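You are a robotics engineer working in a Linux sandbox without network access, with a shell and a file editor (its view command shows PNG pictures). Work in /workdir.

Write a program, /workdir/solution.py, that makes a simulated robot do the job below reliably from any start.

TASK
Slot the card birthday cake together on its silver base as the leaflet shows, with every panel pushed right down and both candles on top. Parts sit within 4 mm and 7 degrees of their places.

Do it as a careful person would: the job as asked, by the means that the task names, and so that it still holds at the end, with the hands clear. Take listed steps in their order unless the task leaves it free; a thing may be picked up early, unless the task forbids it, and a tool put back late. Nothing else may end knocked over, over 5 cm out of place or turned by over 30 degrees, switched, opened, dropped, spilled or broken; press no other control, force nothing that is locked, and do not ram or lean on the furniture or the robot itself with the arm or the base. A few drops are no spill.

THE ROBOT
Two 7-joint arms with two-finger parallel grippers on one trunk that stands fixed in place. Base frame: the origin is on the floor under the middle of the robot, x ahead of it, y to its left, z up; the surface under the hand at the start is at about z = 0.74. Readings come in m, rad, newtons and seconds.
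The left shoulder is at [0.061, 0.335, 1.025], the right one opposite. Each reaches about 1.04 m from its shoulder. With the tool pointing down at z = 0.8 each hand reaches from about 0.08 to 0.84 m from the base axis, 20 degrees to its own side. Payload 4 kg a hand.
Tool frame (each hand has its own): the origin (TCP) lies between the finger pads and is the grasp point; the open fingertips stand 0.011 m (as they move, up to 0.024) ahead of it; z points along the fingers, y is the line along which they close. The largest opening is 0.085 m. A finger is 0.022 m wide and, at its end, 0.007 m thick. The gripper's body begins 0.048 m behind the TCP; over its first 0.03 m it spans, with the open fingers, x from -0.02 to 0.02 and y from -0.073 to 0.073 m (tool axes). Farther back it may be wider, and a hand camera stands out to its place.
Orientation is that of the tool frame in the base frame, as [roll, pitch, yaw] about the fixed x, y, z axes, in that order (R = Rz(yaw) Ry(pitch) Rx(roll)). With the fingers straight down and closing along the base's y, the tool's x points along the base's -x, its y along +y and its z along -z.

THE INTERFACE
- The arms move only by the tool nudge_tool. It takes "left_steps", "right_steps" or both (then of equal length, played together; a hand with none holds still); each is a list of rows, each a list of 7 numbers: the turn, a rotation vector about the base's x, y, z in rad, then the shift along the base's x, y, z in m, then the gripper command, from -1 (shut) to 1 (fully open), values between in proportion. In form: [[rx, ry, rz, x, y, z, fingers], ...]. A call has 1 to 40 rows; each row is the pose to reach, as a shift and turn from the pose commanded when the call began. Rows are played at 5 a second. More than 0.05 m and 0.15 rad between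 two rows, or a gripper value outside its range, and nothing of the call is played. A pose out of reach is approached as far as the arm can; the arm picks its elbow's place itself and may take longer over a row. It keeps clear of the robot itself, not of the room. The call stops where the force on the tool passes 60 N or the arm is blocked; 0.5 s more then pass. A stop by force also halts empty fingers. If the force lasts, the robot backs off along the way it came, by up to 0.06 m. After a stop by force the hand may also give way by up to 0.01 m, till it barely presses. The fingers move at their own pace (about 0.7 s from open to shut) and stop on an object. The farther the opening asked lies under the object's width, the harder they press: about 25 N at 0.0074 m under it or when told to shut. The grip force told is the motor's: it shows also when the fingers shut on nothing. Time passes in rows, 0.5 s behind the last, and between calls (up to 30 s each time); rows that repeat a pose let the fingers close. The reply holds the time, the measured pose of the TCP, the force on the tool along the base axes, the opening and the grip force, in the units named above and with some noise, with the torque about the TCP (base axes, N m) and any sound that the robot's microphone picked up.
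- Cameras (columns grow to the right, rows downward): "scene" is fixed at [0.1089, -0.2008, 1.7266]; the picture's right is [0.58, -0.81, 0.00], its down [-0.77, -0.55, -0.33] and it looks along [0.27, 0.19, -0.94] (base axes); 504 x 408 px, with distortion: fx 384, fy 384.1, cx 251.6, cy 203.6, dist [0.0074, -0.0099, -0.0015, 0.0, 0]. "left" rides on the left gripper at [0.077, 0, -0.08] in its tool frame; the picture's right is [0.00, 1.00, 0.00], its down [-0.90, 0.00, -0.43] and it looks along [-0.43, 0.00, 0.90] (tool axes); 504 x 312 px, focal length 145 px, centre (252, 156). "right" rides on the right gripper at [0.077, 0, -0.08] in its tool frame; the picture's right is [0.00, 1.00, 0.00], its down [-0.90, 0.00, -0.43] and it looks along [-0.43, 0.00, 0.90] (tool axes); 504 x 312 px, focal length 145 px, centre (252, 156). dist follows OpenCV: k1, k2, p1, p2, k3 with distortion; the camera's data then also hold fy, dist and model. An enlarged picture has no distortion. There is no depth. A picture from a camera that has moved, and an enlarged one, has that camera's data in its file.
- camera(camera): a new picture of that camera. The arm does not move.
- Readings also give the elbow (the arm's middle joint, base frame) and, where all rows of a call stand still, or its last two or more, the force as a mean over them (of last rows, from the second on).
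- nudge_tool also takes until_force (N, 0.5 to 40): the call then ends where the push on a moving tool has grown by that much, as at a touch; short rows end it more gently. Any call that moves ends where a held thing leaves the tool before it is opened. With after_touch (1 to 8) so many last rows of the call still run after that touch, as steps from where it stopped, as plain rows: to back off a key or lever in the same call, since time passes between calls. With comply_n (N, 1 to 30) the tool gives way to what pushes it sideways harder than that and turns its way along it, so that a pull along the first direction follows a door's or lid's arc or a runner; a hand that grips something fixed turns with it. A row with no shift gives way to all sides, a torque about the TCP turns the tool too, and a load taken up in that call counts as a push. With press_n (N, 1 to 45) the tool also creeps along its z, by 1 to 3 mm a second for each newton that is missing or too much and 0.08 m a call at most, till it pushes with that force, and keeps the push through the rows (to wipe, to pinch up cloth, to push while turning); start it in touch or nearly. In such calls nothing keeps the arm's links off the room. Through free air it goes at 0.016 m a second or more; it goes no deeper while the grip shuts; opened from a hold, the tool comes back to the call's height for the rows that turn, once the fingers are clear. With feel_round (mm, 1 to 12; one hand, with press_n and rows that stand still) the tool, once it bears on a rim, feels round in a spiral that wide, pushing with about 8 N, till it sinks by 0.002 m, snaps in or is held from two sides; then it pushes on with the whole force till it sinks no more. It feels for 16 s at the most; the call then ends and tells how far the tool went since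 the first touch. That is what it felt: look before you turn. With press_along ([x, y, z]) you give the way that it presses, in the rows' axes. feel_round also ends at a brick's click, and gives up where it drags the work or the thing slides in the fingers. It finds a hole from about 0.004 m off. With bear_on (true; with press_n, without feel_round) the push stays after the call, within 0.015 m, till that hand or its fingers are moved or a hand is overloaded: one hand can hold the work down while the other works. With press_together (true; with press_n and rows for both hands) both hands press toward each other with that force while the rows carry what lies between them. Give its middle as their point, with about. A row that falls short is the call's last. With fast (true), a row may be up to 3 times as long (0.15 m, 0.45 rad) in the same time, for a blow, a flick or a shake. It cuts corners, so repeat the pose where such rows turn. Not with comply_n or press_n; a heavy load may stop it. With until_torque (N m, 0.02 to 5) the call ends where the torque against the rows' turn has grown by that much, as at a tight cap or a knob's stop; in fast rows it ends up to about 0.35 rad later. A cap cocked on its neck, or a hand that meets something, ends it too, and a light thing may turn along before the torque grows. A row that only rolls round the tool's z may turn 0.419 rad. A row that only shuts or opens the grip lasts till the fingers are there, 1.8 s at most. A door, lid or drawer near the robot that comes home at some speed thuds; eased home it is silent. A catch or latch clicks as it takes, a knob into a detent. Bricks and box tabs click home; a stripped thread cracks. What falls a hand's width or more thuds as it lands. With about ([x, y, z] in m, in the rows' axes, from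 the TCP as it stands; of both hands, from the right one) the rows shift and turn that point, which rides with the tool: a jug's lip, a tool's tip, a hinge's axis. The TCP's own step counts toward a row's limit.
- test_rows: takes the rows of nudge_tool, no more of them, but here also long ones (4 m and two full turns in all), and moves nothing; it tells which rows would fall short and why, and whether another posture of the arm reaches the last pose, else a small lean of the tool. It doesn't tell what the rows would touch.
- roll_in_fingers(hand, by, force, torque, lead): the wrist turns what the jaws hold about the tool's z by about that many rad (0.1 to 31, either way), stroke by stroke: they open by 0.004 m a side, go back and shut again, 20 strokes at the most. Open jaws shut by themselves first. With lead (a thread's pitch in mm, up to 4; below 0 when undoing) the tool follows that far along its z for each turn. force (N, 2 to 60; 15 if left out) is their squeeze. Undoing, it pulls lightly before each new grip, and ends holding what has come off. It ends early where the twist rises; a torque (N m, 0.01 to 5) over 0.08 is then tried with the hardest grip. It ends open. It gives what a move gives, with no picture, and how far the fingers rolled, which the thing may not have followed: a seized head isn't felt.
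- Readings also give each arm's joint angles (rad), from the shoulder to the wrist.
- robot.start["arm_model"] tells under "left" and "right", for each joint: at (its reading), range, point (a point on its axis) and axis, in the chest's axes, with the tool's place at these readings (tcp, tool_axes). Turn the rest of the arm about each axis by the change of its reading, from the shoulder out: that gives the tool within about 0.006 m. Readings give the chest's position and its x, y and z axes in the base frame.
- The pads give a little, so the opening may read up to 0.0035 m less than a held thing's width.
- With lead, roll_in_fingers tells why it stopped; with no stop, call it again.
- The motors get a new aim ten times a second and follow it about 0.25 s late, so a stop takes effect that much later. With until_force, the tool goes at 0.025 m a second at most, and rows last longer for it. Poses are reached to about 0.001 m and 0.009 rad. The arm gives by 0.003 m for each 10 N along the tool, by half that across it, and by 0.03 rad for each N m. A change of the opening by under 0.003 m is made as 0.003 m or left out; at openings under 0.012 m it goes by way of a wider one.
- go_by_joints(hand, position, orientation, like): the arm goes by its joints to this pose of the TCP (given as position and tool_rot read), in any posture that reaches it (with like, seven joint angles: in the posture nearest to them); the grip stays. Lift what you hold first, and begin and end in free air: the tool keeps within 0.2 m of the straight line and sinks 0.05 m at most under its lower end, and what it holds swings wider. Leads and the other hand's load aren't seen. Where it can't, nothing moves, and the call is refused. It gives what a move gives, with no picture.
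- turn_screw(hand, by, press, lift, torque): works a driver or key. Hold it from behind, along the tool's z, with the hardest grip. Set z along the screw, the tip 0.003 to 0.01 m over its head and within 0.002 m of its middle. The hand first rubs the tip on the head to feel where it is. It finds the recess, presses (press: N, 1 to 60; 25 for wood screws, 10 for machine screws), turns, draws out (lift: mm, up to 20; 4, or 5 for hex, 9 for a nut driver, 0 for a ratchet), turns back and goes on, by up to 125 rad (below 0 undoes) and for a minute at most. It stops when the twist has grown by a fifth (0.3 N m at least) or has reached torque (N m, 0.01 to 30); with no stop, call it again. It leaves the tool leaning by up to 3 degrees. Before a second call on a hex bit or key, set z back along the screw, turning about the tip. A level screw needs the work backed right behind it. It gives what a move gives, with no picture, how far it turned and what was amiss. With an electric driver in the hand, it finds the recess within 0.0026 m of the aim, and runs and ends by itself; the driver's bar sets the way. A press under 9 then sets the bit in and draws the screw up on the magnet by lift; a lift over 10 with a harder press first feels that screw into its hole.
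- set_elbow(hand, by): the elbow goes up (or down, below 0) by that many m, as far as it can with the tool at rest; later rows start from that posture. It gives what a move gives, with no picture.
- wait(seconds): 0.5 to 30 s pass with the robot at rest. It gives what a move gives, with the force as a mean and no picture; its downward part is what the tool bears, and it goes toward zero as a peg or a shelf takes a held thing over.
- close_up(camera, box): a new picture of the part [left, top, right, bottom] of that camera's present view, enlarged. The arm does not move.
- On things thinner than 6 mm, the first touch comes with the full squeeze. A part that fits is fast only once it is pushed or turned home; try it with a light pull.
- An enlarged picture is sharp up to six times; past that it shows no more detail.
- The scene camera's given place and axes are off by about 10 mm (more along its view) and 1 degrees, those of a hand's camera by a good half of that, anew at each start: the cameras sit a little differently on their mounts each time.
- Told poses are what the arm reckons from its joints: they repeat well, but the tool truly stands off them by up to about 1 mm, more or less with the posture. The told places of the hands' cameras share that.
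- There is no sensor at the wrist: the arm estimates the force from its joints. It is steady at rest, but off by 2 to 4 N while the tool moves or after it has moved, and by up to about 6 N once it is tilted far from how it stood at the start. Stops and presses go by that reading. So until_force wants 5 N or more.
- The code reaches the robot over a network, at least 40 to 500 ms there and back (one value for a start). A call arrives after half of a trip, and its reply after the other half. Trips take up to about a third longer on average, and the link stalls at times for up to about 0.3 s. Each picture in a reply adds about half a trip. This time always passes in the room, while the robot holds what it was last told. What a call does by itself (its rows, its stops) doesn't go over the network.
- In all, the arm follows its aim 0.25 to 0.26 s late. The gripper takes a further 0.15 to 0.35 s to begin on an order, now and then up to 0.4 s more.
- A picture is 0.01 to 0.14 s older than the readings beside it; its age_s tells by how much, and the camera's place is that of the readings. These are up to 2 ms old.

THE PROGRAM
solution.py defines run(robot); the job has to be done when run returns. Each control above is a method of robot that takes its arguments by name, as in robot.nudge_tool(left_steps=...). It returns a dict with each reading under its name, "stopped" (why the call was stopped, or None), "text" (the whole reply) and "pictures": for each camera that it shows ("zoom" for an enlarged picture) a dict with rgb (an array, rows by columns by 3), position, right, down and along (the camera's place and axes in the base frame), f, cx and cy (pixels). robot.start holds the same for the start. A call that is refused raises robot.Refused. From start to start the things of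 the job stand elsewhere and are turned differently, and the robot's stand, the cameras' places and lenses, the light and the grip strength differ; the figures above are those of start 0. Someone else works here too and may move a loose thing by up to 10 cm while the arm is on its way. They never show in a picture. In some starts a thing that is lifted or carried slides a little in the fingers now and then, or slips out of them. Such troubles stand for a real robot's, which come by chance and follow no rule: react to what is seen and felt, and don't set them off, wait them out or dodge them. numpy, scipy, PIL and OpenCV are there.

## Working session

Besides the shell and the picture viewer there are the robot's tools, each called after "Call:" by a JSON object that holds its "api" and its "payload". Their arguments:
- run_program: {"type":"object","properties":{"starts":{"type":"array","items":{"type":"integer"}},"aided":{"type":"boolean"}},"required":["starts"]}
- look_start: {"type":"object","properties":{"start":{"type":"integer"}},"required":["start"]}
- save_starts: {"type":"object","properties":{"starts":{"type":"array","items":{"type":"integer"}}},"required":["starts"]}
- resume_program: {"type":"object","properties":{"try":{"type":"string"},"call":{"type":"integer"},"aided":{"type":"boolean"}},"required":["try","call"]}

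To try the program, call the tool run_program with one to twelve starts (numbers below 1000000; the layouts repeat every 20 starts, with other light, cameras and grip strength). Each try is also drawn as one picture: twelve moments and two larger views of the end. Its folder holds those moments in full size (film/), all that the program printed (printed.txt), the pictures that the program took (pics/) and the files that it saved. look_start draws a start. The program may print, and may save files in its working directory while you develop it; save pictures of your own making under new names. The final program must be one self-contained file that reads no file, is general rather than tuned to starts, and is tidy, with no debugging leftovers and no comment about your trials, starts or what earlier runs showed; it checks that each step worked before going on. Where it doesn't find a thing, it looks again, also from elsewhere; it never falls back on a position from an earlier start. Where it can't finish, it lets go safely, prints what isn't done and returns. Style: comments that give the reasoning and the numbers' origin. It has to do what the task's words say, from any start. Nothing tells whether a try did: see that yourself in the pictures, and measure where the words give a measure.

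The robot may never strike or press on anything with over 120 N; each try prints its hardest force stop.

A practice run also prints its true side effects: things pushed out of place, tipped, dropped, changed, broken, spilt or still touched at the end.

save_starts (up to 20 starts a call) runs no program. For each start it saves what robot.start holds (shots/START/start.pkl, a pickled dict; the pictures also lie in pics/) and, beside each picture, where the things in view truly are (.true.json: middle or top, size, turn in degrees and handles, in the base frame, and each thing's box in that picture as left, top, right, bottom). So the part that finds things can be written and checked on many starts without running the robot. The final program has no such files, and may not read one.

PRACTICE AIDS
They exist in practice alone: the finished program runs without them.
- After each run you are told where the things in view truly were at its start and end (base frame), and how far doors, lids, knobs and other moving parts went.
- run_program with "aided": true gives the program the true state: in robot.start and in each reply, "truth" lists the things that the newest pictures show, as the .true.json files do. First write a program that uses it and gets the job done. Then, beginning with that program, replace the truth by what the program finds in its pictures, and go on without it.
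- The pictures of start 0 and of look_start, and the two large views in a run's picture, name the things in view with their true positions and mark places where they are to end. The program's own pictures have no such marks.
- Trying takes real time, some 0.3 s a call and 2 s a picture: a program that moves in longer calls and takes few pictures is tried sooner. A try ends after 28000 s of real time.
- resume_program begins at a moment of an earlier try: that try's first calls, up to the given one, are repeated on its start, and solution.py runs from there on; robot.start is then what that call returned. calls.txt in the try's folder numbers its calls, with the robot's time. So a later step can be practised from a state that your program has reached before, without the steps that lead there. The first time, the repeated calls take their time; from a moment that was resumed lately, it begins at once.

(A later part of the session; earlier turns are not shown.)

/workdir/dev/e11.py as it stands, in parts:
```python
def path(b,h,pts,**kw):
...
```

View /workdir/runs/058_start204/film.png

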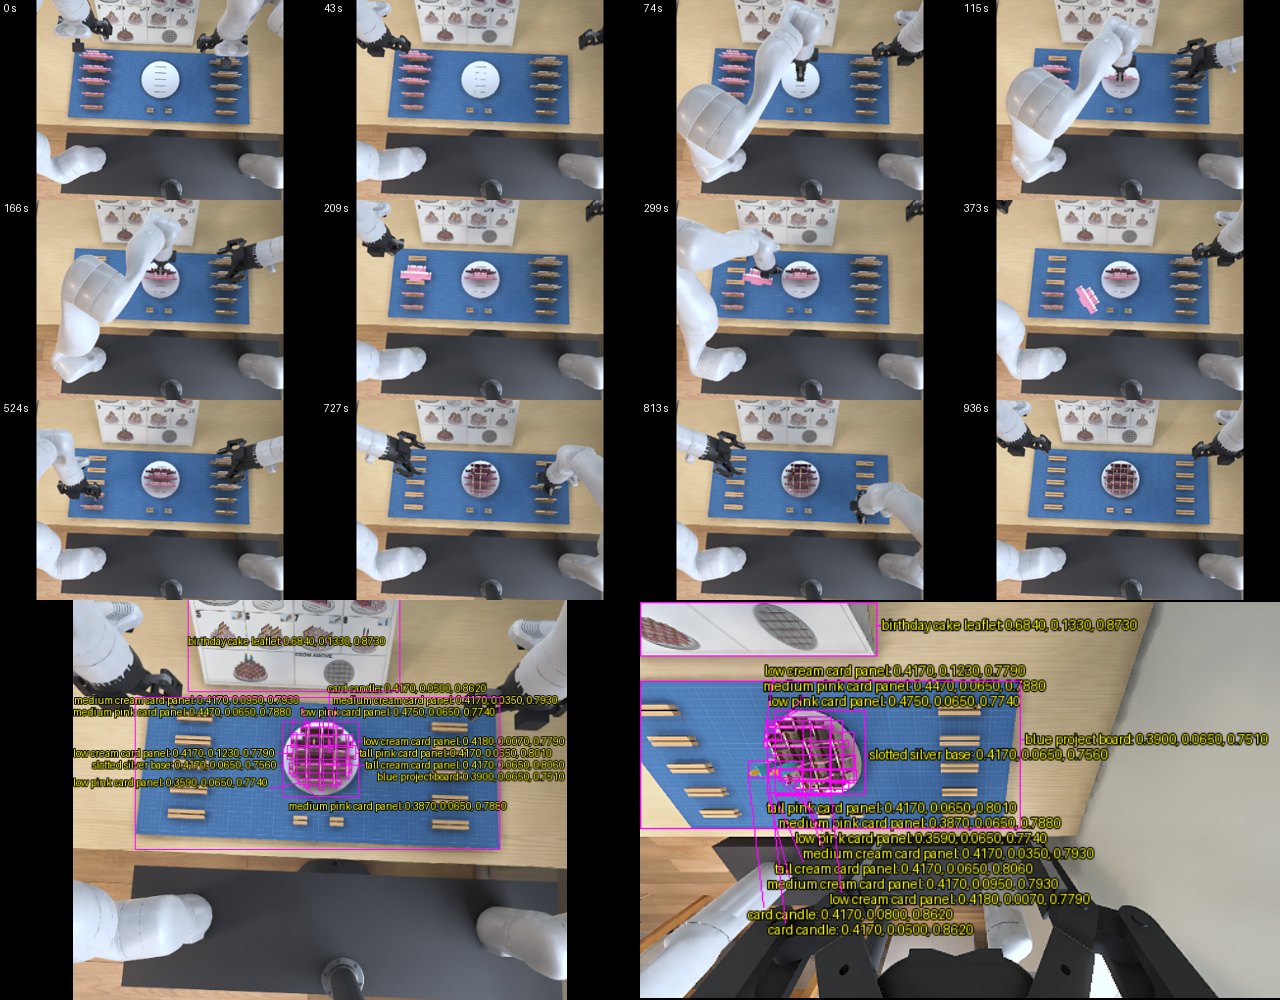

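View /workdir/runs/058_start206/film.png

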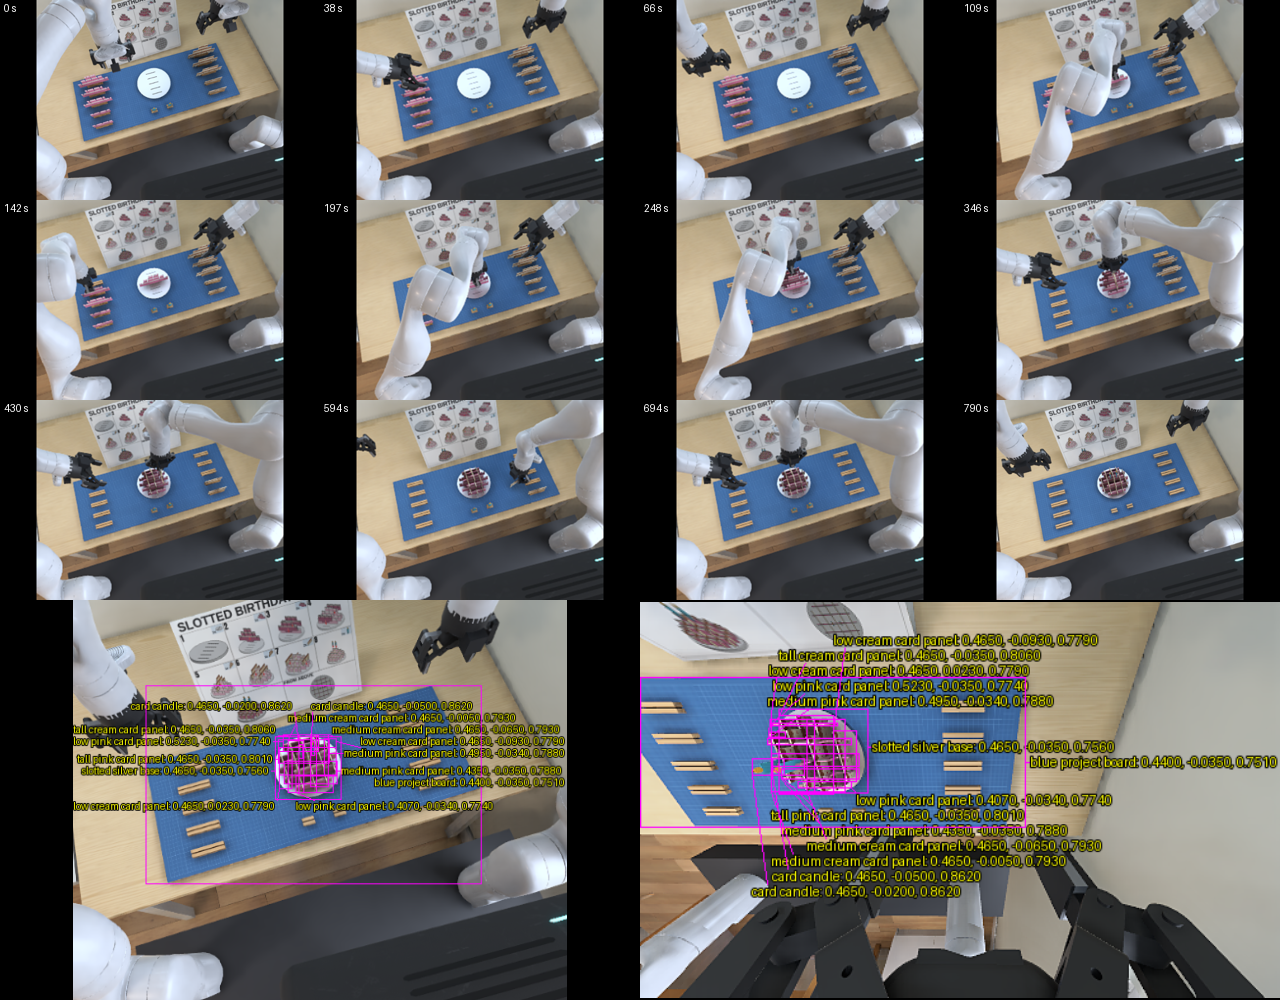

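View /workdir/runs/058_start208/film.png

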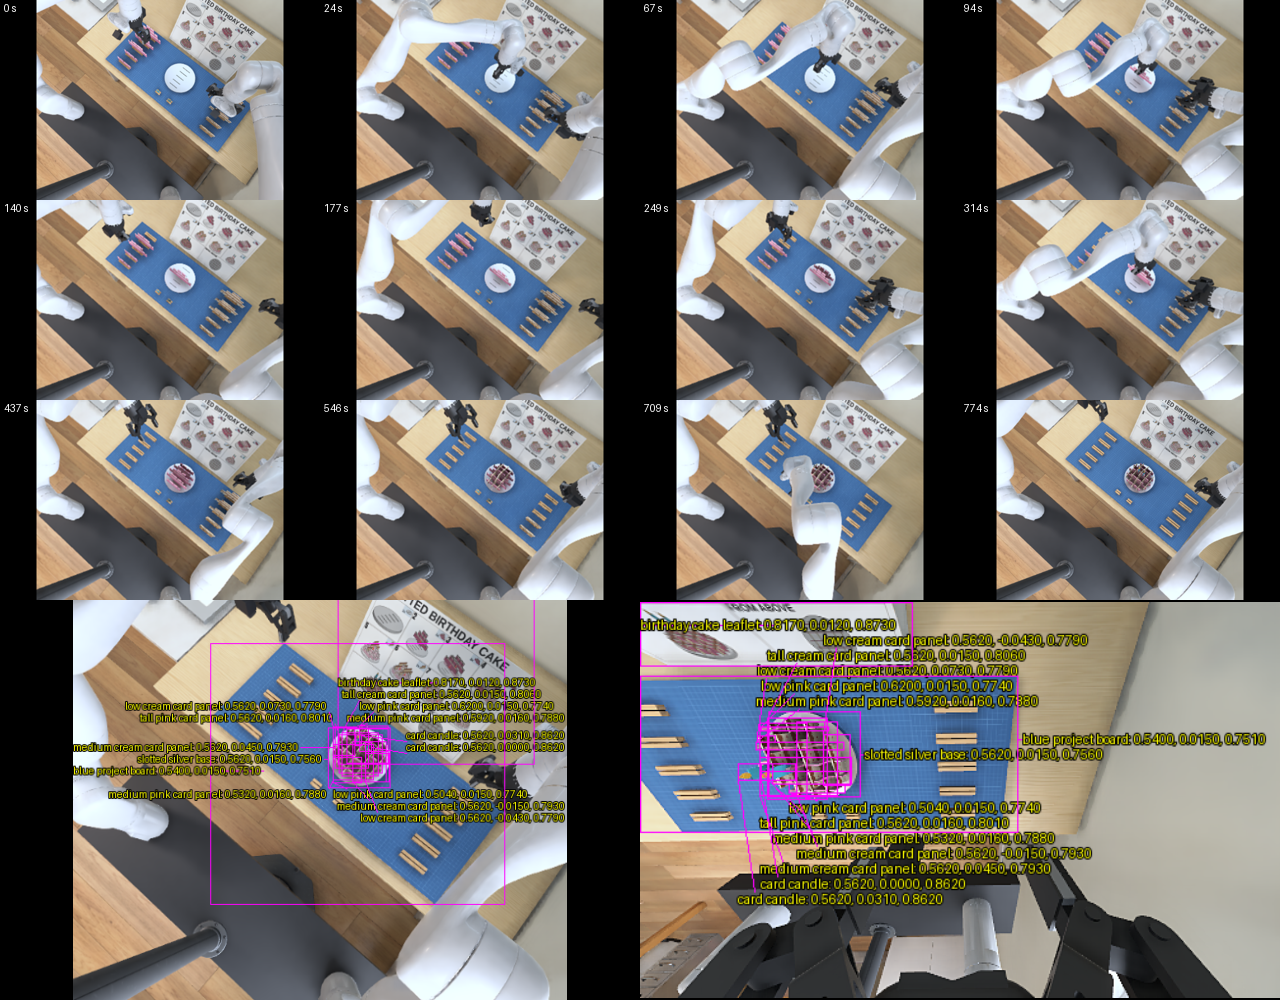

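View /workdir/runs/058_start209/film.png

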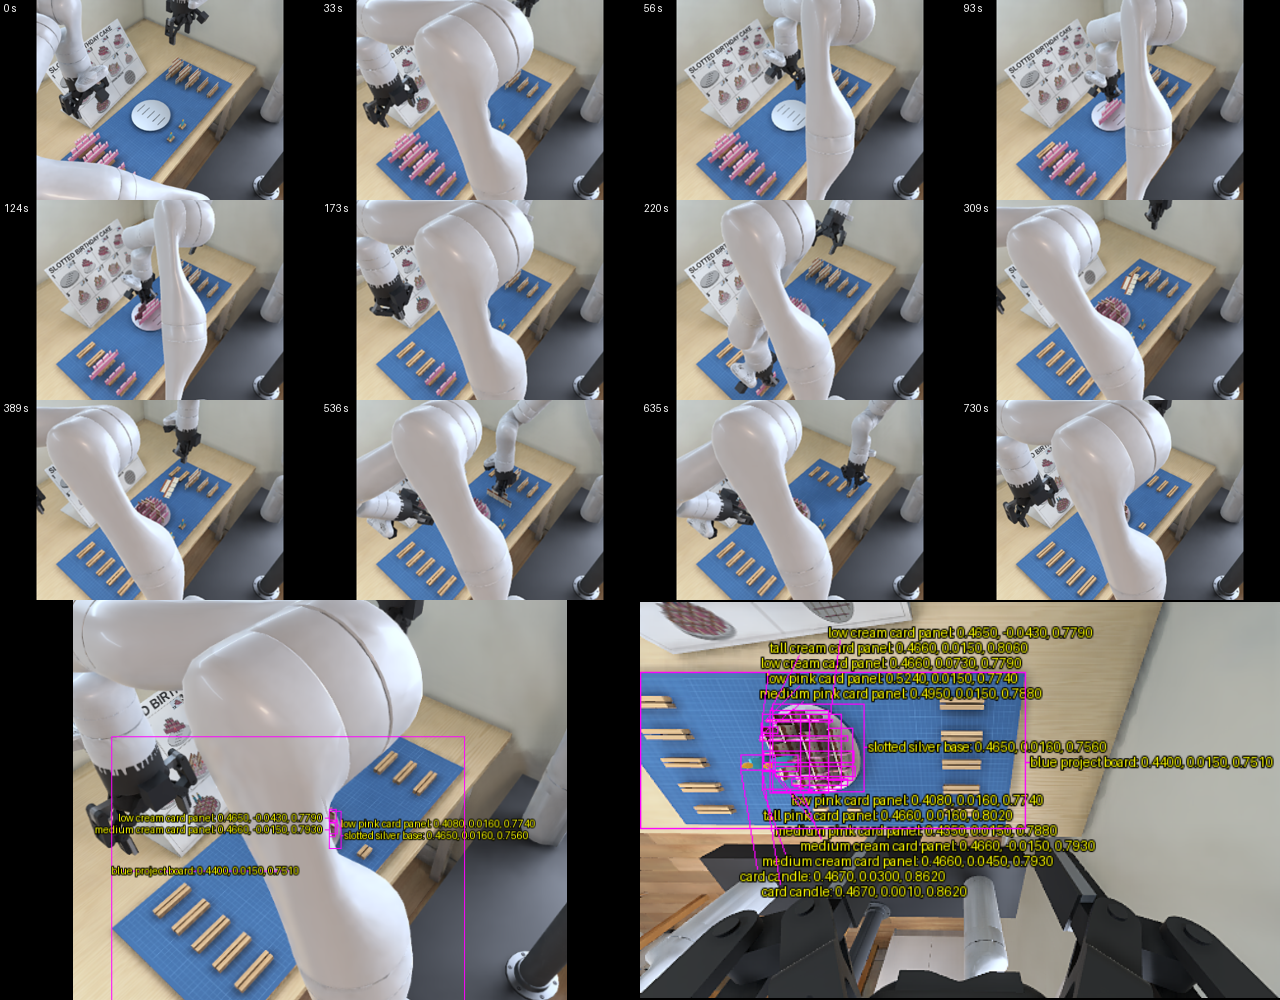

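```bash
cd /workdir && for s in 206 208 201; do echo "== $s"; ls runs/058_start$s/pics | grep -v json | wc -l; ls runs/058_start$s/pics | grep -i scene | grep -v json | tr '\n' ' '; echo; done; ls runs/058_start208/pics | grep -v json | head -20; awk '{print $4}' runs/058_start208/calls.txt | sort | uniq -c;  awk '{print $4}' runs/058_start206/calls.txt | sort | uniq -c;  awk '{print $4}' runs/058_start201/calls.txt | sort | uniq -c
```

```text
== 206
108
000_scene.png 005_scene.png 
== 208
125
000_scene.png 005_scene.png 
== 201
87
000_scene.png 005_scene.png 
000_left.png
000_right.png
000_scene.png
005_scene.png
006_left.png
007_right.png
009_left.png
012_zoom.png
014_zoom.png
017_zoom.png
019_zoom.png
023_right.png
026_zoom.png
028_zoom.png
031_zoom.png
033_zoom.png
036_zoom.png
038_zoom.png
041_zoom.png
045_zoom.png
      5 camera
    117 close_up
     57 go_by_joints
    247 nudge_tool
      5 camera
    100 close_up
     47 go_by_joints
    216 nudge_tool
      5 camera
     79 close_up
     20 go_by_joints
    207 nudge_tool
```

```bash
cd /workdir && cat > dev/sheet.py <<'E'
import sys,glob,os,cv2,numpy as np
d,lo,hi,out=sys.argv[1],int(sys.argv[2]),int(sys.argv[3]),sys.argv[4]
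fs=[f for f in sorted(glob.glob(d+'/pics/*.png')) if lo<=int(os.path.basename(f).split('_')[0])<=hi]
T=[]
for f in fs:
    im=cv2.imread(f); im=cv2.resize(im,(210,140),interpolation=cv2.INTER_AREA)
    cv2.putText(im,os.path.basename(f).split('_')[0],(2,14),0,0.5,(0,255,255),1)
    T.append(im)
n=7
while len(T)%n: T.append(np.zeros_like(T[0]))
cv2.imwrite(out,np.vstack([np.hstack(T[i:i+n]) for i in range(0,len(T),n)]))
print(len(fs))
E
for s in 201 206 208; do echo == $s; grep go_by_joints runs/058_start$s/calls.txt | awk '{printf "%s(%ss) ",$1,int($2)}'; echo; done
```

```text
== 201
1(9s) 2(17s) 16(40s) 27(62s) 29(63s) 34(78s) 57(123s) 80(168s) 102(209s) 124(252s) 146(293s) 148(298s) 171(344s) 193(385s) 215(427s) 237(468s) 259(508s) 290(565s) 310(602s) 311(606s) 
== 206
1(8s) 2(16s) 16(42s) 27(65s) 29(67s) 34(83s) 57(132s) 79(177s) 101(223s) 123(270s) 145(313s) 147(318s) 170(367s) 192(412s) 214(456s) 222(477s) 224(482s) 226(486s) 228(491s) 230(494s) 232(499s) 234(505s) 236(509s) 238(514s) 240(517s) 242(520s) 244(523s) 246(528s) 248(531s) 250(536s) 252(540s) 254(543s) 256(547s) 258(551s) 259(555s) 261(561s) 262(564s) 264(569s) 266(572s) 268(576s) 270(580s) 272(584s) 304(654s) 326(699s) 347(744s) 367(785s) 368(789s) 
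== 208
1(9s) 2(17s) 16(38s) 27(59s) 29(60s) 34(74s) 57(115s) 65(132s) 67(138s) 69(140s) 71(142s) 73(144s) 75(147s) 77(150s) 79(152s) 81(155s) 83(157s) 85(160s) 87(163s) 89(166s) 91(169s) 93(173s) 95(176s) 97(180s) 99(183s) 101(186s) 103(190s) 105(192s) 110(204s) 133(245s) 141(263s) 143(269s) 145(273s) 186(350s) 208(388s) 230(425s) 232(429s) 255(471s) 277(509s) 299(546s) 321(582s) 329(601s) 331(605s) 333(607s) 335(609s) 337(612s) 339(615s) 341(619s) 343(623s) 345(626s) 347(629s) 349(632s) 351(635s) 383(695s) 405(736s) 425(770s) 426(774s) 
```

```bash
cd /workdir && ls runs/058_start208/pics | grep png | tr '\n' ' '; echo; ls runs/058_start206/pics | grep png | tr '\n' ' '; grep -n "^def \|^class \|    def " solution.py | sed -n 1,200p
```

```text
000_left.png 000_right.png 000_scene.png 005_scene.png 006_left.png 007_right.png 009_left.png 012_zoom.png 014_zoom.png 017_zoom.png 019_zoom.png 023_right.png 026_zoom.png 028_zoom.png 031_zoom.png 033_zoom.png 036_zoom.png 038_zoom.png 041_zoom.png 045_zoom.png 047_zoom.png 055_zoom.png 058_zoom.png 070_zoom.png 074_zoom.png 076_zoom.png 086_zoom.png 089_zoom.png 091_zoom.png 093_zoom.png 095_zoom.png 098_zoom.png 100_zoom.png 102_zoom.png 105_zoom.png 107_zoom.png 109_zoom.png 112_zoom.png 114_zoom.png 116_zoom.png 119_zoom.png 121_zoom.png 123_zoom.png 126_zoom.png 128_zoom.png 130_zoom.png 132_zoom.png 136_zoom.png 138_zoom.png 145_zoom.png 148_zoom.png 159_zoom.png 162_zoom.png 165_zoom.png 174_zoom.png 185_zoom.png 193_zoom.png 195_zoom.png 198_zoom.png 201_zoom.png 203_zoom.png 205_zoom.png 207_zoom.png 218_zoom.png 222_zoom.png 224_zoom.png 229_zoom.png 231_zoom.png 242_zoom.png 245_zoom.png 248_zoom.png 253_zoom.png 255_zoom.png 266_zoom.png 269_zoom.png 271_zoom.png 273_zoom.png 280_zoom.png 282_zoom.png 293_zoom.png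 296_zoom.png 298_zoom.png 304_zoom.png 306_zoom.png 316_zoom.png 319_zoom.png 321_zoom.png 327_zoom.png 329_zoom.png 339_zoom.png 343_zoom.png 345_zoom.png 350_zoom.png 352_zoom.png 363_zoom.png 366_zoom.png 368_zoom.png 377_zoom.png 379_zoom.png 381_zoom.png 383_zoom.png 385_zoom.png 387_zoom.png 389_zoom.png 391_zoom.png 393_zoom.png 395_zoom.png 405_zoom.png 414_zoom.png 416_zoom.png 418_zoom.png 428_zoom.png 431_zoom.png 433_zoom.png 439_zoom.png 441_zoom.png 449_zoom.png 451_zoom.png 454_zoom.png 456_zoom.png 462_zoom.png 464_zoom.png 471_zoom.png 472_zoom.png 473_zoom.png 
000_left.png 000_right.png 000_scene.png 005_scene.png 006_left.png 007_right.png 009_left.png 012_zoom.png 015_zoom.png 017_zoom.png 020_zoom.png 024_right.png 026_zoom.png 029_zoom.png 031_zoom.png 034_zoom.png 036_zoom.png 039_zoom.png 042_zoom.png 046_zoom.png 048_zoom.png 057_zoom.png 059_zoom.png 072_zoom.png 076_zoom.png 078_zoom.png 085_zoom.png 087_zoom.png 099_zoom.png 103_zoom.png 105_zoom.png 111_zoom.png 114_zoom.png 125_zoom.png 129_zoom.png 131_zoom.png 137_zoom.png 139_zoom.png 151_zoom.png 154_zoom.png 156_zoom.png 162_zoom.png 165_zoom.png 176_zoom.png 179_zoom.png 181_zoom.png 183_zoom.png 190_zoom.png 192_zoom.png 203_zoom.png 207_zoom.png 209_zoom.png 215_zoom.png 217_zoom.png 228_zoom.png 231_zoom.png 233_zoom.png 239_zoom.png 241_zoom.png 251_zoom.png 255_zoom.png 257_zoom.png 266_zoom.png 268_zoom.png 270_zoom.png 272_zoom.png 274_zoom.png 277_zoom.png 279_zoom.png 281_zoom.png 283_zoom.png 285_zoom.png 287_zoom.png 289_zoom.png 291_zoom.png 294_zoom.png 296_zoom.png 298_zoom.png 300_zoom.png 303_zoom.png 307_zoom.png 309_zoom.png 311_zoom.png 313_zoom.png 315_zoom.png 325_zoom.png 334_zoom.png 336_zoom.png 338_zoom.png 348_zoom.png 351_zoom.png 354_zoom.png 359_zoom.png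 361_zoom.png 372_zoom.png 375_zoom.png 377_zoom.png 382_zoom.png 384_zoom.png 392_zoom.png 394_zoom.png 397_zoom.png 399_zoom.png 404_zoom.png 406_zoom.png 414_zoom.png 415_zoom.png 416_zoom.png 31:class Trouble(Exception):
35:class Slipped(Trouble):
39:class Lost(Trouble):
45:def length(vector):
49:def turn(vector):
53:def turn_between(R_from, R_to):
57:class Pose:
60:    def __init__(self, p=(0, 0, 0), R=np.eye(3)):
63:    def __mul__(self, other):
66:    def __call__(self, points):
69:    def inverse(self):
72:    def shifted(self, by):
75:    def at_height(self, z):
78:    def yawed(self, by):
82:    def varied(self, change):
87:    def yaw(self):
91:def upright(p, yaw=0.0):
95:def nearest_yaw(yaw, wanted):
100:def grid(centre, half, step):
107:def flat(points):
112:def unflat(spots):
116:def corners(low, high):
155:class Part:
168:    def box(self, margin):
173:    def holder(self):
179:    def outline(self):
189:    def middle(self, pose):
193:def leaflet():
221:class View:
224:    def __init__(self, picture, mount=Pose()):
233:    def project(self, points, camera=None):
237:    def rays(self, pixels):
240:    def onto_plane(self, pixels, point, normal):
245:    def sample(self, channel, points, outside=np.nan):
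250:    def ratio(self, a, b):
255:    def brightness(self):
259:    def board(self):
263:    def pink(self):
267:    def brown(self):
271:    def teal(self):
276:    def flame(self):
281:def ramp(value, low, high):
285:def fit_pose(pose, misfit, freedom, noise=0.2):
290:    def varied(x):
301:class Edges:
309:    def misfit(self, pose, camera=None):
317:    def agreeing(self, pose, within=0.5):
321:def find_edges(view, channel, least, pose, outline, reach):
339:def fit_outline(view, channel, least, pose, outline, freedom, reaches):
355:def base_outline(slots=()):
369:def spot_base(view, near, radius):
382:def slot_yaw(view, base, slots):
392:def empty_base_edges(view, near):
407:def fit_mount(sightings, base):
409:    def poses(x):
412:    def misfit(x):
422:def track_base(view, base, slots):
444:def align_base(view, base):
452:    def sharpness(yaw):
464:def board_area(view, places):
474:def survey(view, base, part):
514:def dot_rows(part):
532:def find_dots(view, distance):
550:def match_dots(view, rows, guess, normal, freedom, plausible):
574:    def nearest(points):
594:def match_print(view, part, poses):
611:def candle_outline(camera, low, high):
628:def match_candle(view, guess, low, high, freedom):
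645:def match_standing(view, part, guess):
660:def match_held(view, part, guess):
671:def match_fallen(view, part, clutter, standing):
685:    def nearest(points):
734:def locate_patches(views, colour):
736:    def rays(view):
750:def match_fallen_candle(views, standing):
786:def pointing_down(p, yaw=0.0, lean=0.0):
791:def tool_at(tips):
796:class Hand:
804:    def __init__(self, robot, name):
817:    def read(self, reply):
822:    def check_hold(self):
827:    def note_hold(self, held):
831:    def reach(self, tool):
835:    def reaches(self, tool):
840:    def look(self, points=None):
852:    def play(self, poses, **options):
866:    def way(self, targets, step):
877:    def arrive(self, target, stopped):
884:    def move(self, *targets, step=ROW_SHIFT, opening=None):
890:    def push(self, *targets):
895:    def set_fingers(self, opening):
899:    def rise_to(self, z):
903:    def swing(self, tool, like):
912:    def unwind(self, p):
932:def hull(boxes):
939:class Clutter:
947:    def __init__(self, board, blocks, cards):
968:    def cells(self, spots):
972:    def stops(self, cells, z):
976:    def height(self, points, margin=0.0):
981:    def floor(self, tips, yaw, boxes):
987:class Berth:
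997:    def __init__(self, board, part, near):
1005:    def cost(self, middle, up):
1019:    def grip(self, pose):
1032:def plan_pinches(part, pose, clutter):
1051:class Push:
1059:def line_up(edges, front, half):
1068:    def within(aside, band):
1077:def slide(edges, tips, front, half):
1096:def judge_slide(part, rim, shifts, spins, clutter):
1115:def plan_pushes(part, pose, clutter, berth):
1166:class Aim:
1174:    def __init__(self, play):
1179:    def best(self):
1183:    def note(self, offset, went_in):
1190:class Job:
1191:    def __init__(self, robot):
1202:    def worker(self):
1206:    def watcher(self):
1209:    def over_base(self, x, y, z):
1212:    def do(self):
1225:    def find_base(self):
1240:    def respot_base(self, hand):
1246:    def calibrate(self, hand):
1271:    def go_high(self, hand, p):
1277:    def go_aside(self, hand, ahead=0.0, out=0.29):
1281:    def watch(self, hand, swing=0.0):
1288:    def empty_slots(self):
1291:    def see_base(self, slots=()):
1306:    def see_slots(self):
1315:    def overview(self, hand, ahead=0.0):
1321:    def take_stock(self):
1332:    def find(self, part):
1347:    def look_closely(self, part, guess, swing):
1360:    def grip_pose(self, part, pose):
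1364:        def tool(along, lean):
1379:    def grip(self, part, pose):
1390:    def take(self, part, pose):
1406:    def set_down(self, part):
1427:    def regrip(self, part):
1435:    def retrieve(self, part, near, radius):
1444:    def fetch(self, part):
1455:    def holding_at(self, pose):
1459:    def carry(self, part, pose):
1467:    def inspect(self, part):
1480:    def seat(self, part):
1485:    def lower(self, part):
1504:    def sink(self, part, offset):
1518:    def put_in(self, part):
1534:    def let_go(self):
1542:    def press_down(self, part):
1555:    def is_home(self, part):
1562:    def add(self, part):
1592:    def see_candle(self, part):
1607:    def stand_up(self, candles):
1626:    def cage(self, part, shift):
1637:    def finish(self):
1650:class Rescue:
1659:    def __init__(self, job, part):
1663:    def chart(self):
1677:    def use(self, hand):
1685:    def reaching(self, *tools):
1690:    def view(self, spot, aside):
1702:    def see_candle(self, spot):
1706:    def see_panel(self, spot, aside=0.0):
1710:    def see_low_panel(self, spot):
1727:    def search(self, near, radius):
1739:    def options(self, pose, berth):
1754:    def pick_up(self, pose):
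1761:        def doubt(option):
1783:    def lift(self, held, *way):
1793:    def over_gap(self, tool):
1797:    def withdraw(self, first):
1804:    def pinch(self, tool, held):
1818:    def shove(self, push):
1831:    def sweep(self, push):
1851:    def scoop(self, berth, pose, grip):
1861:        def tool(ahead, z, lean=self.LEAN, gap=self.GAP):
1881:def run(robot):
```

```bash
cd /workdir && python3 dev/sheet.py runs/058_start208 70 230 /tmp/s208a.png; python3 dev/sheet.py runs/058_start208 363 418 /tmp/s208b.png; python3 dev/sheet.py runs/058_start206 251 340 /tmp/s206.png
```

```text
44
17
30
```

View /tmp/s208a.png

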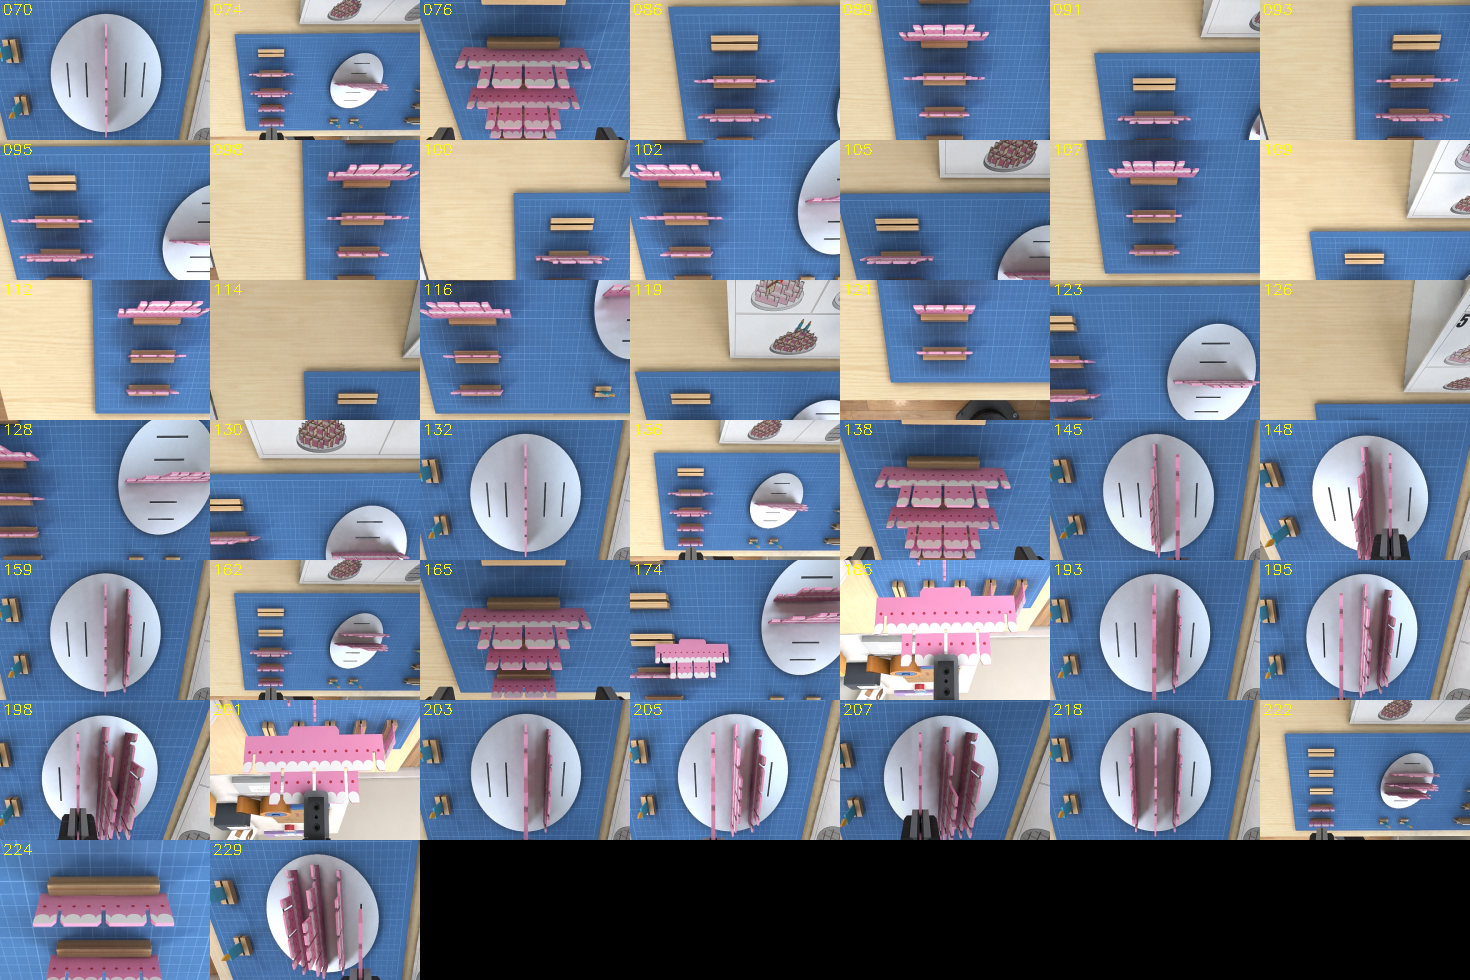

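View /tmp/s208b.png

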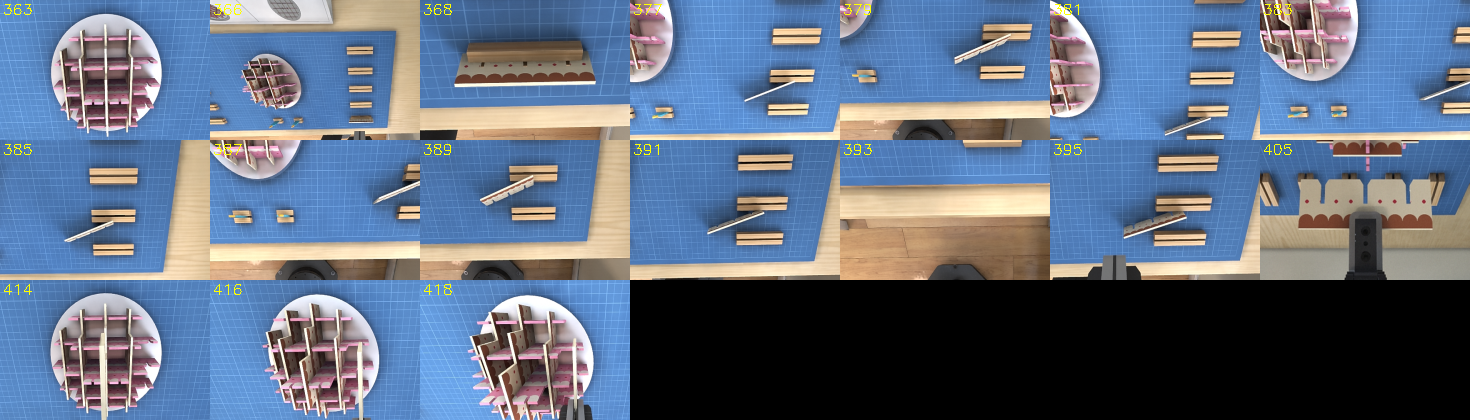

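View /tmp/s206.png

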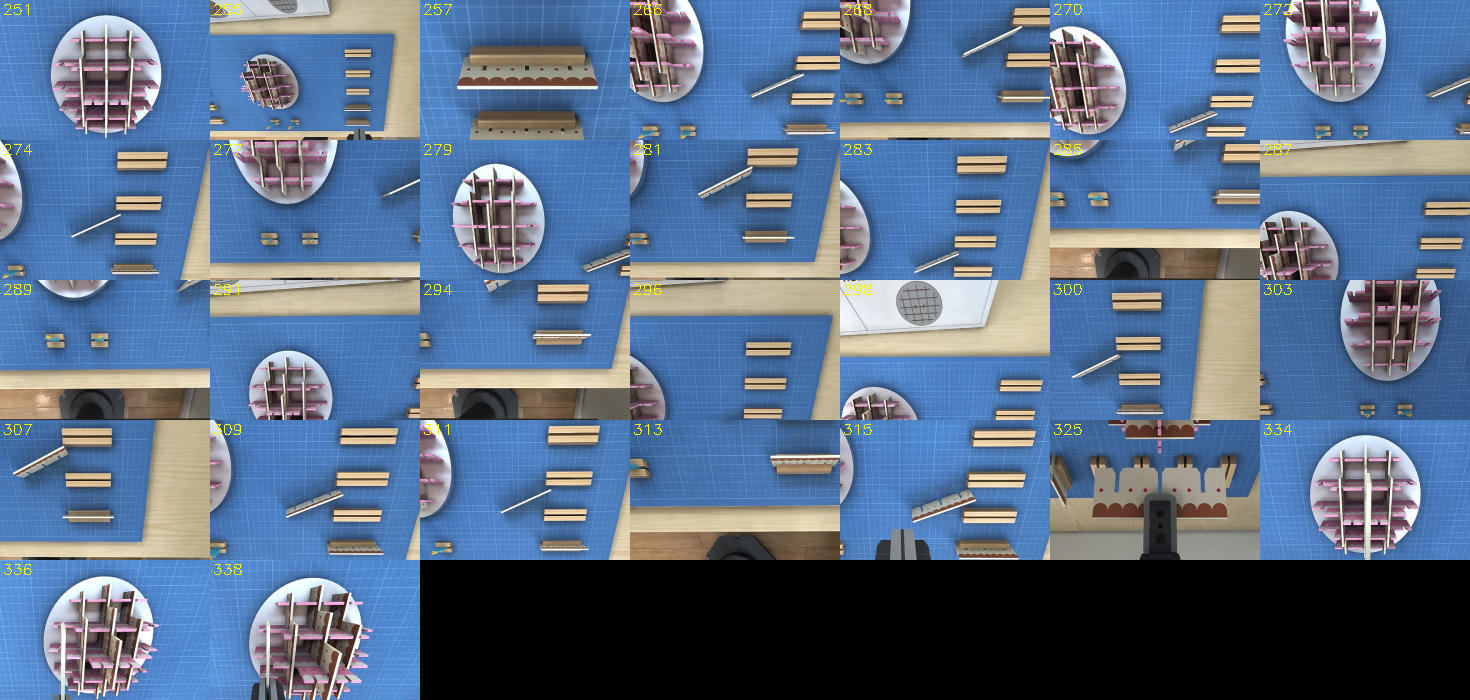

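```bash
cd /workdir && python3 - <<'E'
import glob,cv2,numpy as np
rows=[]
T=[]
for s in range(200,210):
    fs=sorted(glob.glob(f'runs/058_start{s}/pics/*.png'))[-3:]
    t=[]
    for f in fs[:2]:
        im=cv2.resize(cv2.imread(f),(330,230),interpolation=cv2.INTER_AREA)
        cv2.putText(im,str(s),(2,16),0,0.6,(0,255,255),2)
        t.append(im)
    T.append(np.hstack(t))
cv2.imwrite('/tmp/ends.png',np.vstack([np.hstack(T[i:i+2]) for i in range(0,10,2)]))
E
```

```text
(no output)
```

View /tmp/ends.png

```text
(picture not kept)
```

```bash
cd /workdir && sed -n 1,220p solution.py
```

```text
"""Slot the card birthday cake together on its silver base.

The leaflet's order: the five pink panels go into the base's slots, tallest first; the five
cream panels go crosswise into the pink ones; the two candles go on the tall pink panel.

The slots leave 0.3 mm a side, far less than the cameras are mounted to, so each hand's camera
is first calibrated on the base. Then, part by part, one hand (the worker) finds and takes the
part, feels it into its place and pushes it down till the height shows that it is home. If it
does not go in, the other hand's camera (the watcher) measures how it has slid in the fingers.
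A part that slips out is looked for, picked up again and stood on the board for a fresh grip.

Lengths are in m and angles in rad. Sizes of the kit were measured in close-up pictures.
"""
import itertools
from contextlib import suppress
from dataclasses import dataclass
from functools import partial

import cv2
import numpy as np
from scipy import ndimage
from scipy.optimize import least_squares
from scipy.spatial import cKDTree
from scipy.spatial.transform import Rotation

MM = 0.001
QUARTER = np.pi / 2
X, Y, Z = np.eye(3)


class Trouble(Exception):
    """A step did not work."""


class Slipped(Trouble):
    """The part is not in the fingers."""


class Lost(Trouble):
    """A fallen part cannot be got back."""


# ---------------------------------------------------------------------------------- geometry

def length(vector):
    return np.linalg.norm(vector, axis=-1)


def turn(vector):
    return Rotation.from_rotvec(vector).as_matrix()


def turn_between(R_from, R_to):
    return Rotation.from_matrix(R_to @ R_from.T).as_rotvec()


class Pose:
    """A rigid frame: its origin p and its axes, the columns of R. Calling it maps points."""

    def __init__(self, p=(0, 0, 0), R=np.eye(3)):
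        self.p, self.R = np.array(p, float), np.array(R, float)

    def __mul__(self, other):
        return Pose(self(other.p), self.R @ other.R)

    def __call__(self, points):
        return np.asarray(points) @ self.R.T + self.p

    def inverse(self):
        return Pose(-self.p @ self.R, self.R.T)

    def shifted(self, by):
        return Pose(self.p + by, self.R)

    def at_height(self, z):
        return self.shifted(Z * (z - self.p[2]))

    def yawed(self, by):
        """This frame turned round its own z."""
        return self * Pose(R=turn(Z * by))

    def varied(self, change):
        """This frame shifted by change[:3] and turned by change[3:], both in its own axes."""
        return self * Pose(change[:3], turn(change[3:]))

    @property
    def yaw(self):
        return np.arctan2(self.R[1, 0], self.R[0, 0])


def upright(p, yaw=0.0):
    return Pose(p, turn(Z * yaw))


def nearest_yaw(yaw, wanted):
    """The parts look the same after half a turn: the equal yaw that is nearest to the wanted."""
    return yaw + np.pi * round((wanted - yaw) / np.pi)


def grid(centre, half, step):
    """A level square of points round the centre; its rows go along x, its columns along y."""
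    count = round(half / step)
    ticks = np.arange(-count, count + 1) * step
    return np.asarray(centre) + ticks[:, None, None] * X + ticks[None, :, None] * Y


def flat(points):
    """Points seen from above, as complex numbers: multiplying turns them."""
    return points[..., 0] + 1j * points[..., 1]


def unflat(spots):
    return np.stack([spots.real, spots.imag, 0 * spots.real], axis=-1)


def corners(low, high):
    return np.array(list(itertools.product(*zip(low, high))))


# ----------------------------------------------------------------------------------- the kit
# The base's frame lies in the middle of its top, with the slots along its y. A part's frame
# has x along the card and z up; it lies in the middle of the edge that the part stands on
# (a pink panel's tab reaches below it).

TABLE = 0.74
BOARD_THICKNESS = 10 * MM
BASE_RADIUS, BASE_THICKNESS = 85 * MM, 12 * MM
SLOTS = np.array([0, 30, -30, 58, -58]) * MM      # in the leaflet's order; slits lie alike
SLOT_LENGTH, SLOT_WIDTH = 50.8 * MM, 2.6 * MM
CARD = 2 * MM
TAB, TAB_WIDTH = 9 * MM, 50 * MM
HOLDER, HOLDER_DEPTH = 12 * MM, 22 * MM           # the blocks that the parts wait in

TIER_TOPS = np.array([34, 62, 88]) * MM
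DOT_HEIGHTS = np.array([15.5, 43.5, 69.5]) * MM
DOT_RADIUS = 1.35 * MM
ICING = 8.5 * MM                                  # the printed band along each tier's top
# Width and number of printed dots of each tier, from the bottom up.
TALL = ((148 * MM, 14), (102 * MM, 10), (50 * MM, 5))
MEDIUM = ((135.3 * MM, 13), (82.5 * MM, 8))
LOW = ((91.9 * MM, 9),)

CANDLE_WIDTH, CANDLE_HEIGHT = 16 * MM, 54 * MM
CANDLE_BODY = 41 * MM                             # the teal part, under the flame
FLAME_WIDTH, FLAME_MIDDLE = 7 * MM, 46 * MM
NOTCH_OFFSET, NOTCH_SEAT = 15 * MM, 73 * MM       # where a candle's foot ends on the tall pink
NOTCH_CATCH = 7 * MM

# How far off a part may be, along the card and across it, and still find its way in (measured
# by trying: tabs and slits have slanted corners, but the base's slots have none).
PLAY = {"pink": (2 * MM, 0.6 * MM), "cream": (2.5 * MM, 1.3 * MM), "teal": (1.6 * MM, MM)}


@dataclass(eq=False)
class Part:
    name: str
    colour: str
    tiers: tuple
    width: float
    height: float
    tab: float
    place: Pose          # where it belongs, in the base's frame
    catch: float         # how far over that place it first meets its slot
    release: float       # how far over that place the fingers let go
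    grip_along: float    # the fingers' place along the card
    grip_depth: float    # how far the fingertips reach down from its top

    def box(self, margin):
        """Corners of a box round the part, in its own frame."""
        half = self.width / 2 + margin
        return corners([-half, -margin, -self.tab - margin], [half, margin, self.height + margin])

    def holder(self):
        """Points all over the top of the block that it waits in, which is 80 mm long at most."""
        points = grid(Z * (HOLDER - self.tab), 40 * MM, MM)
        return points[(abs(points[..., 0]) < self.width / 2 + 6 * MM)
                      & (abs(points[..., 1]) < HOLDER_DEPTH / 2)]

    def outline(self):
        """Points round the part's edge, 2 mm apart; their mean is near its centre of mass."""
        widths = [width for width, _ in self.tiers] or [self.width, FLAME_WIDTH]
        levels = [0, *TIER_TOPS] if self.tiers else [0, CANDLE_BODY, self.height]
        side = [(TAB_WIDTH / 2, 0, -self.tab), (TAB_WIDTH / 2, 0, 0)] if self.tab else []
        side += [(width / 2, 0, z) for k, width in enumerate(widths) for z in levels[k:k + 2]]
        ring = np.array(side + [(-x, y, z) for x, y, z in side[::-1]] + side[:1])
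        return np.vstack([np.linspace(a, b, round(length(b - a) / (2 * MM)), endpoint=False)
                          for a, b in zip(ring, ring[1:])])

    def middle(self, pose):
        return pose(self.outline()).mean(axis=0)


def leaflet():
    """The twelve parts in the order of the leaflet's steps.

    The fingers' knuckles begin 39 mm behind the tips and must stay over the next panel, which
    is up to 28 mm taller. So a panel is let go a little high, and then pushed down. A cream
    panel is held 15 mm off its middle, where the 22 mm wide fingers pass between two pink ones.
    A candle is held by its body, and let go just short of its seat: a push would bend the pink
    panel, which springs back and tips the candles.
    """
    sizes = [("tall", TALL)] + 2 * [("medium", MEDIUM)] + 2 * [("low", LOW)]
    pinks, creams = [], []
    for (size, tiers), offset in zip(sizes, SLOTS):
        width, height = tiers[0][0], TIER_TOPS[len(tiers) - 1]
        pinks.append(Part(f"{size} pink panel", "pink", tiers, width, height, TAB,
                          upright(X * offset, QUARTER), catch=TAB, release=4 * MM,
                          grip_along=0, grip_depth=15 * MM))
        creams.append(Part(f"{size} cream panel", "cream", tiers, width, height, 0,
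                           upright(Y * offset), catch=height, release=7 * MM,
                           grip_along=15 * MM, grip_depth=17 * MM))
    candles = [Part("candle", "teal", (), CANDLE_WIDTH, CANDLE_HEIGHT, 0,
                    upright([0, side * NOTCH_OFFSET, NOTCH_SEAT]), catch=NOTCH_CATCH,
                    release=1.5 * MM, grip_along=0, grip_depth=26 * MM)
               for side in (-1, 1)]
    return pinks + creams + candles


# ---------------------------------------------------------------------------------- pictures
```

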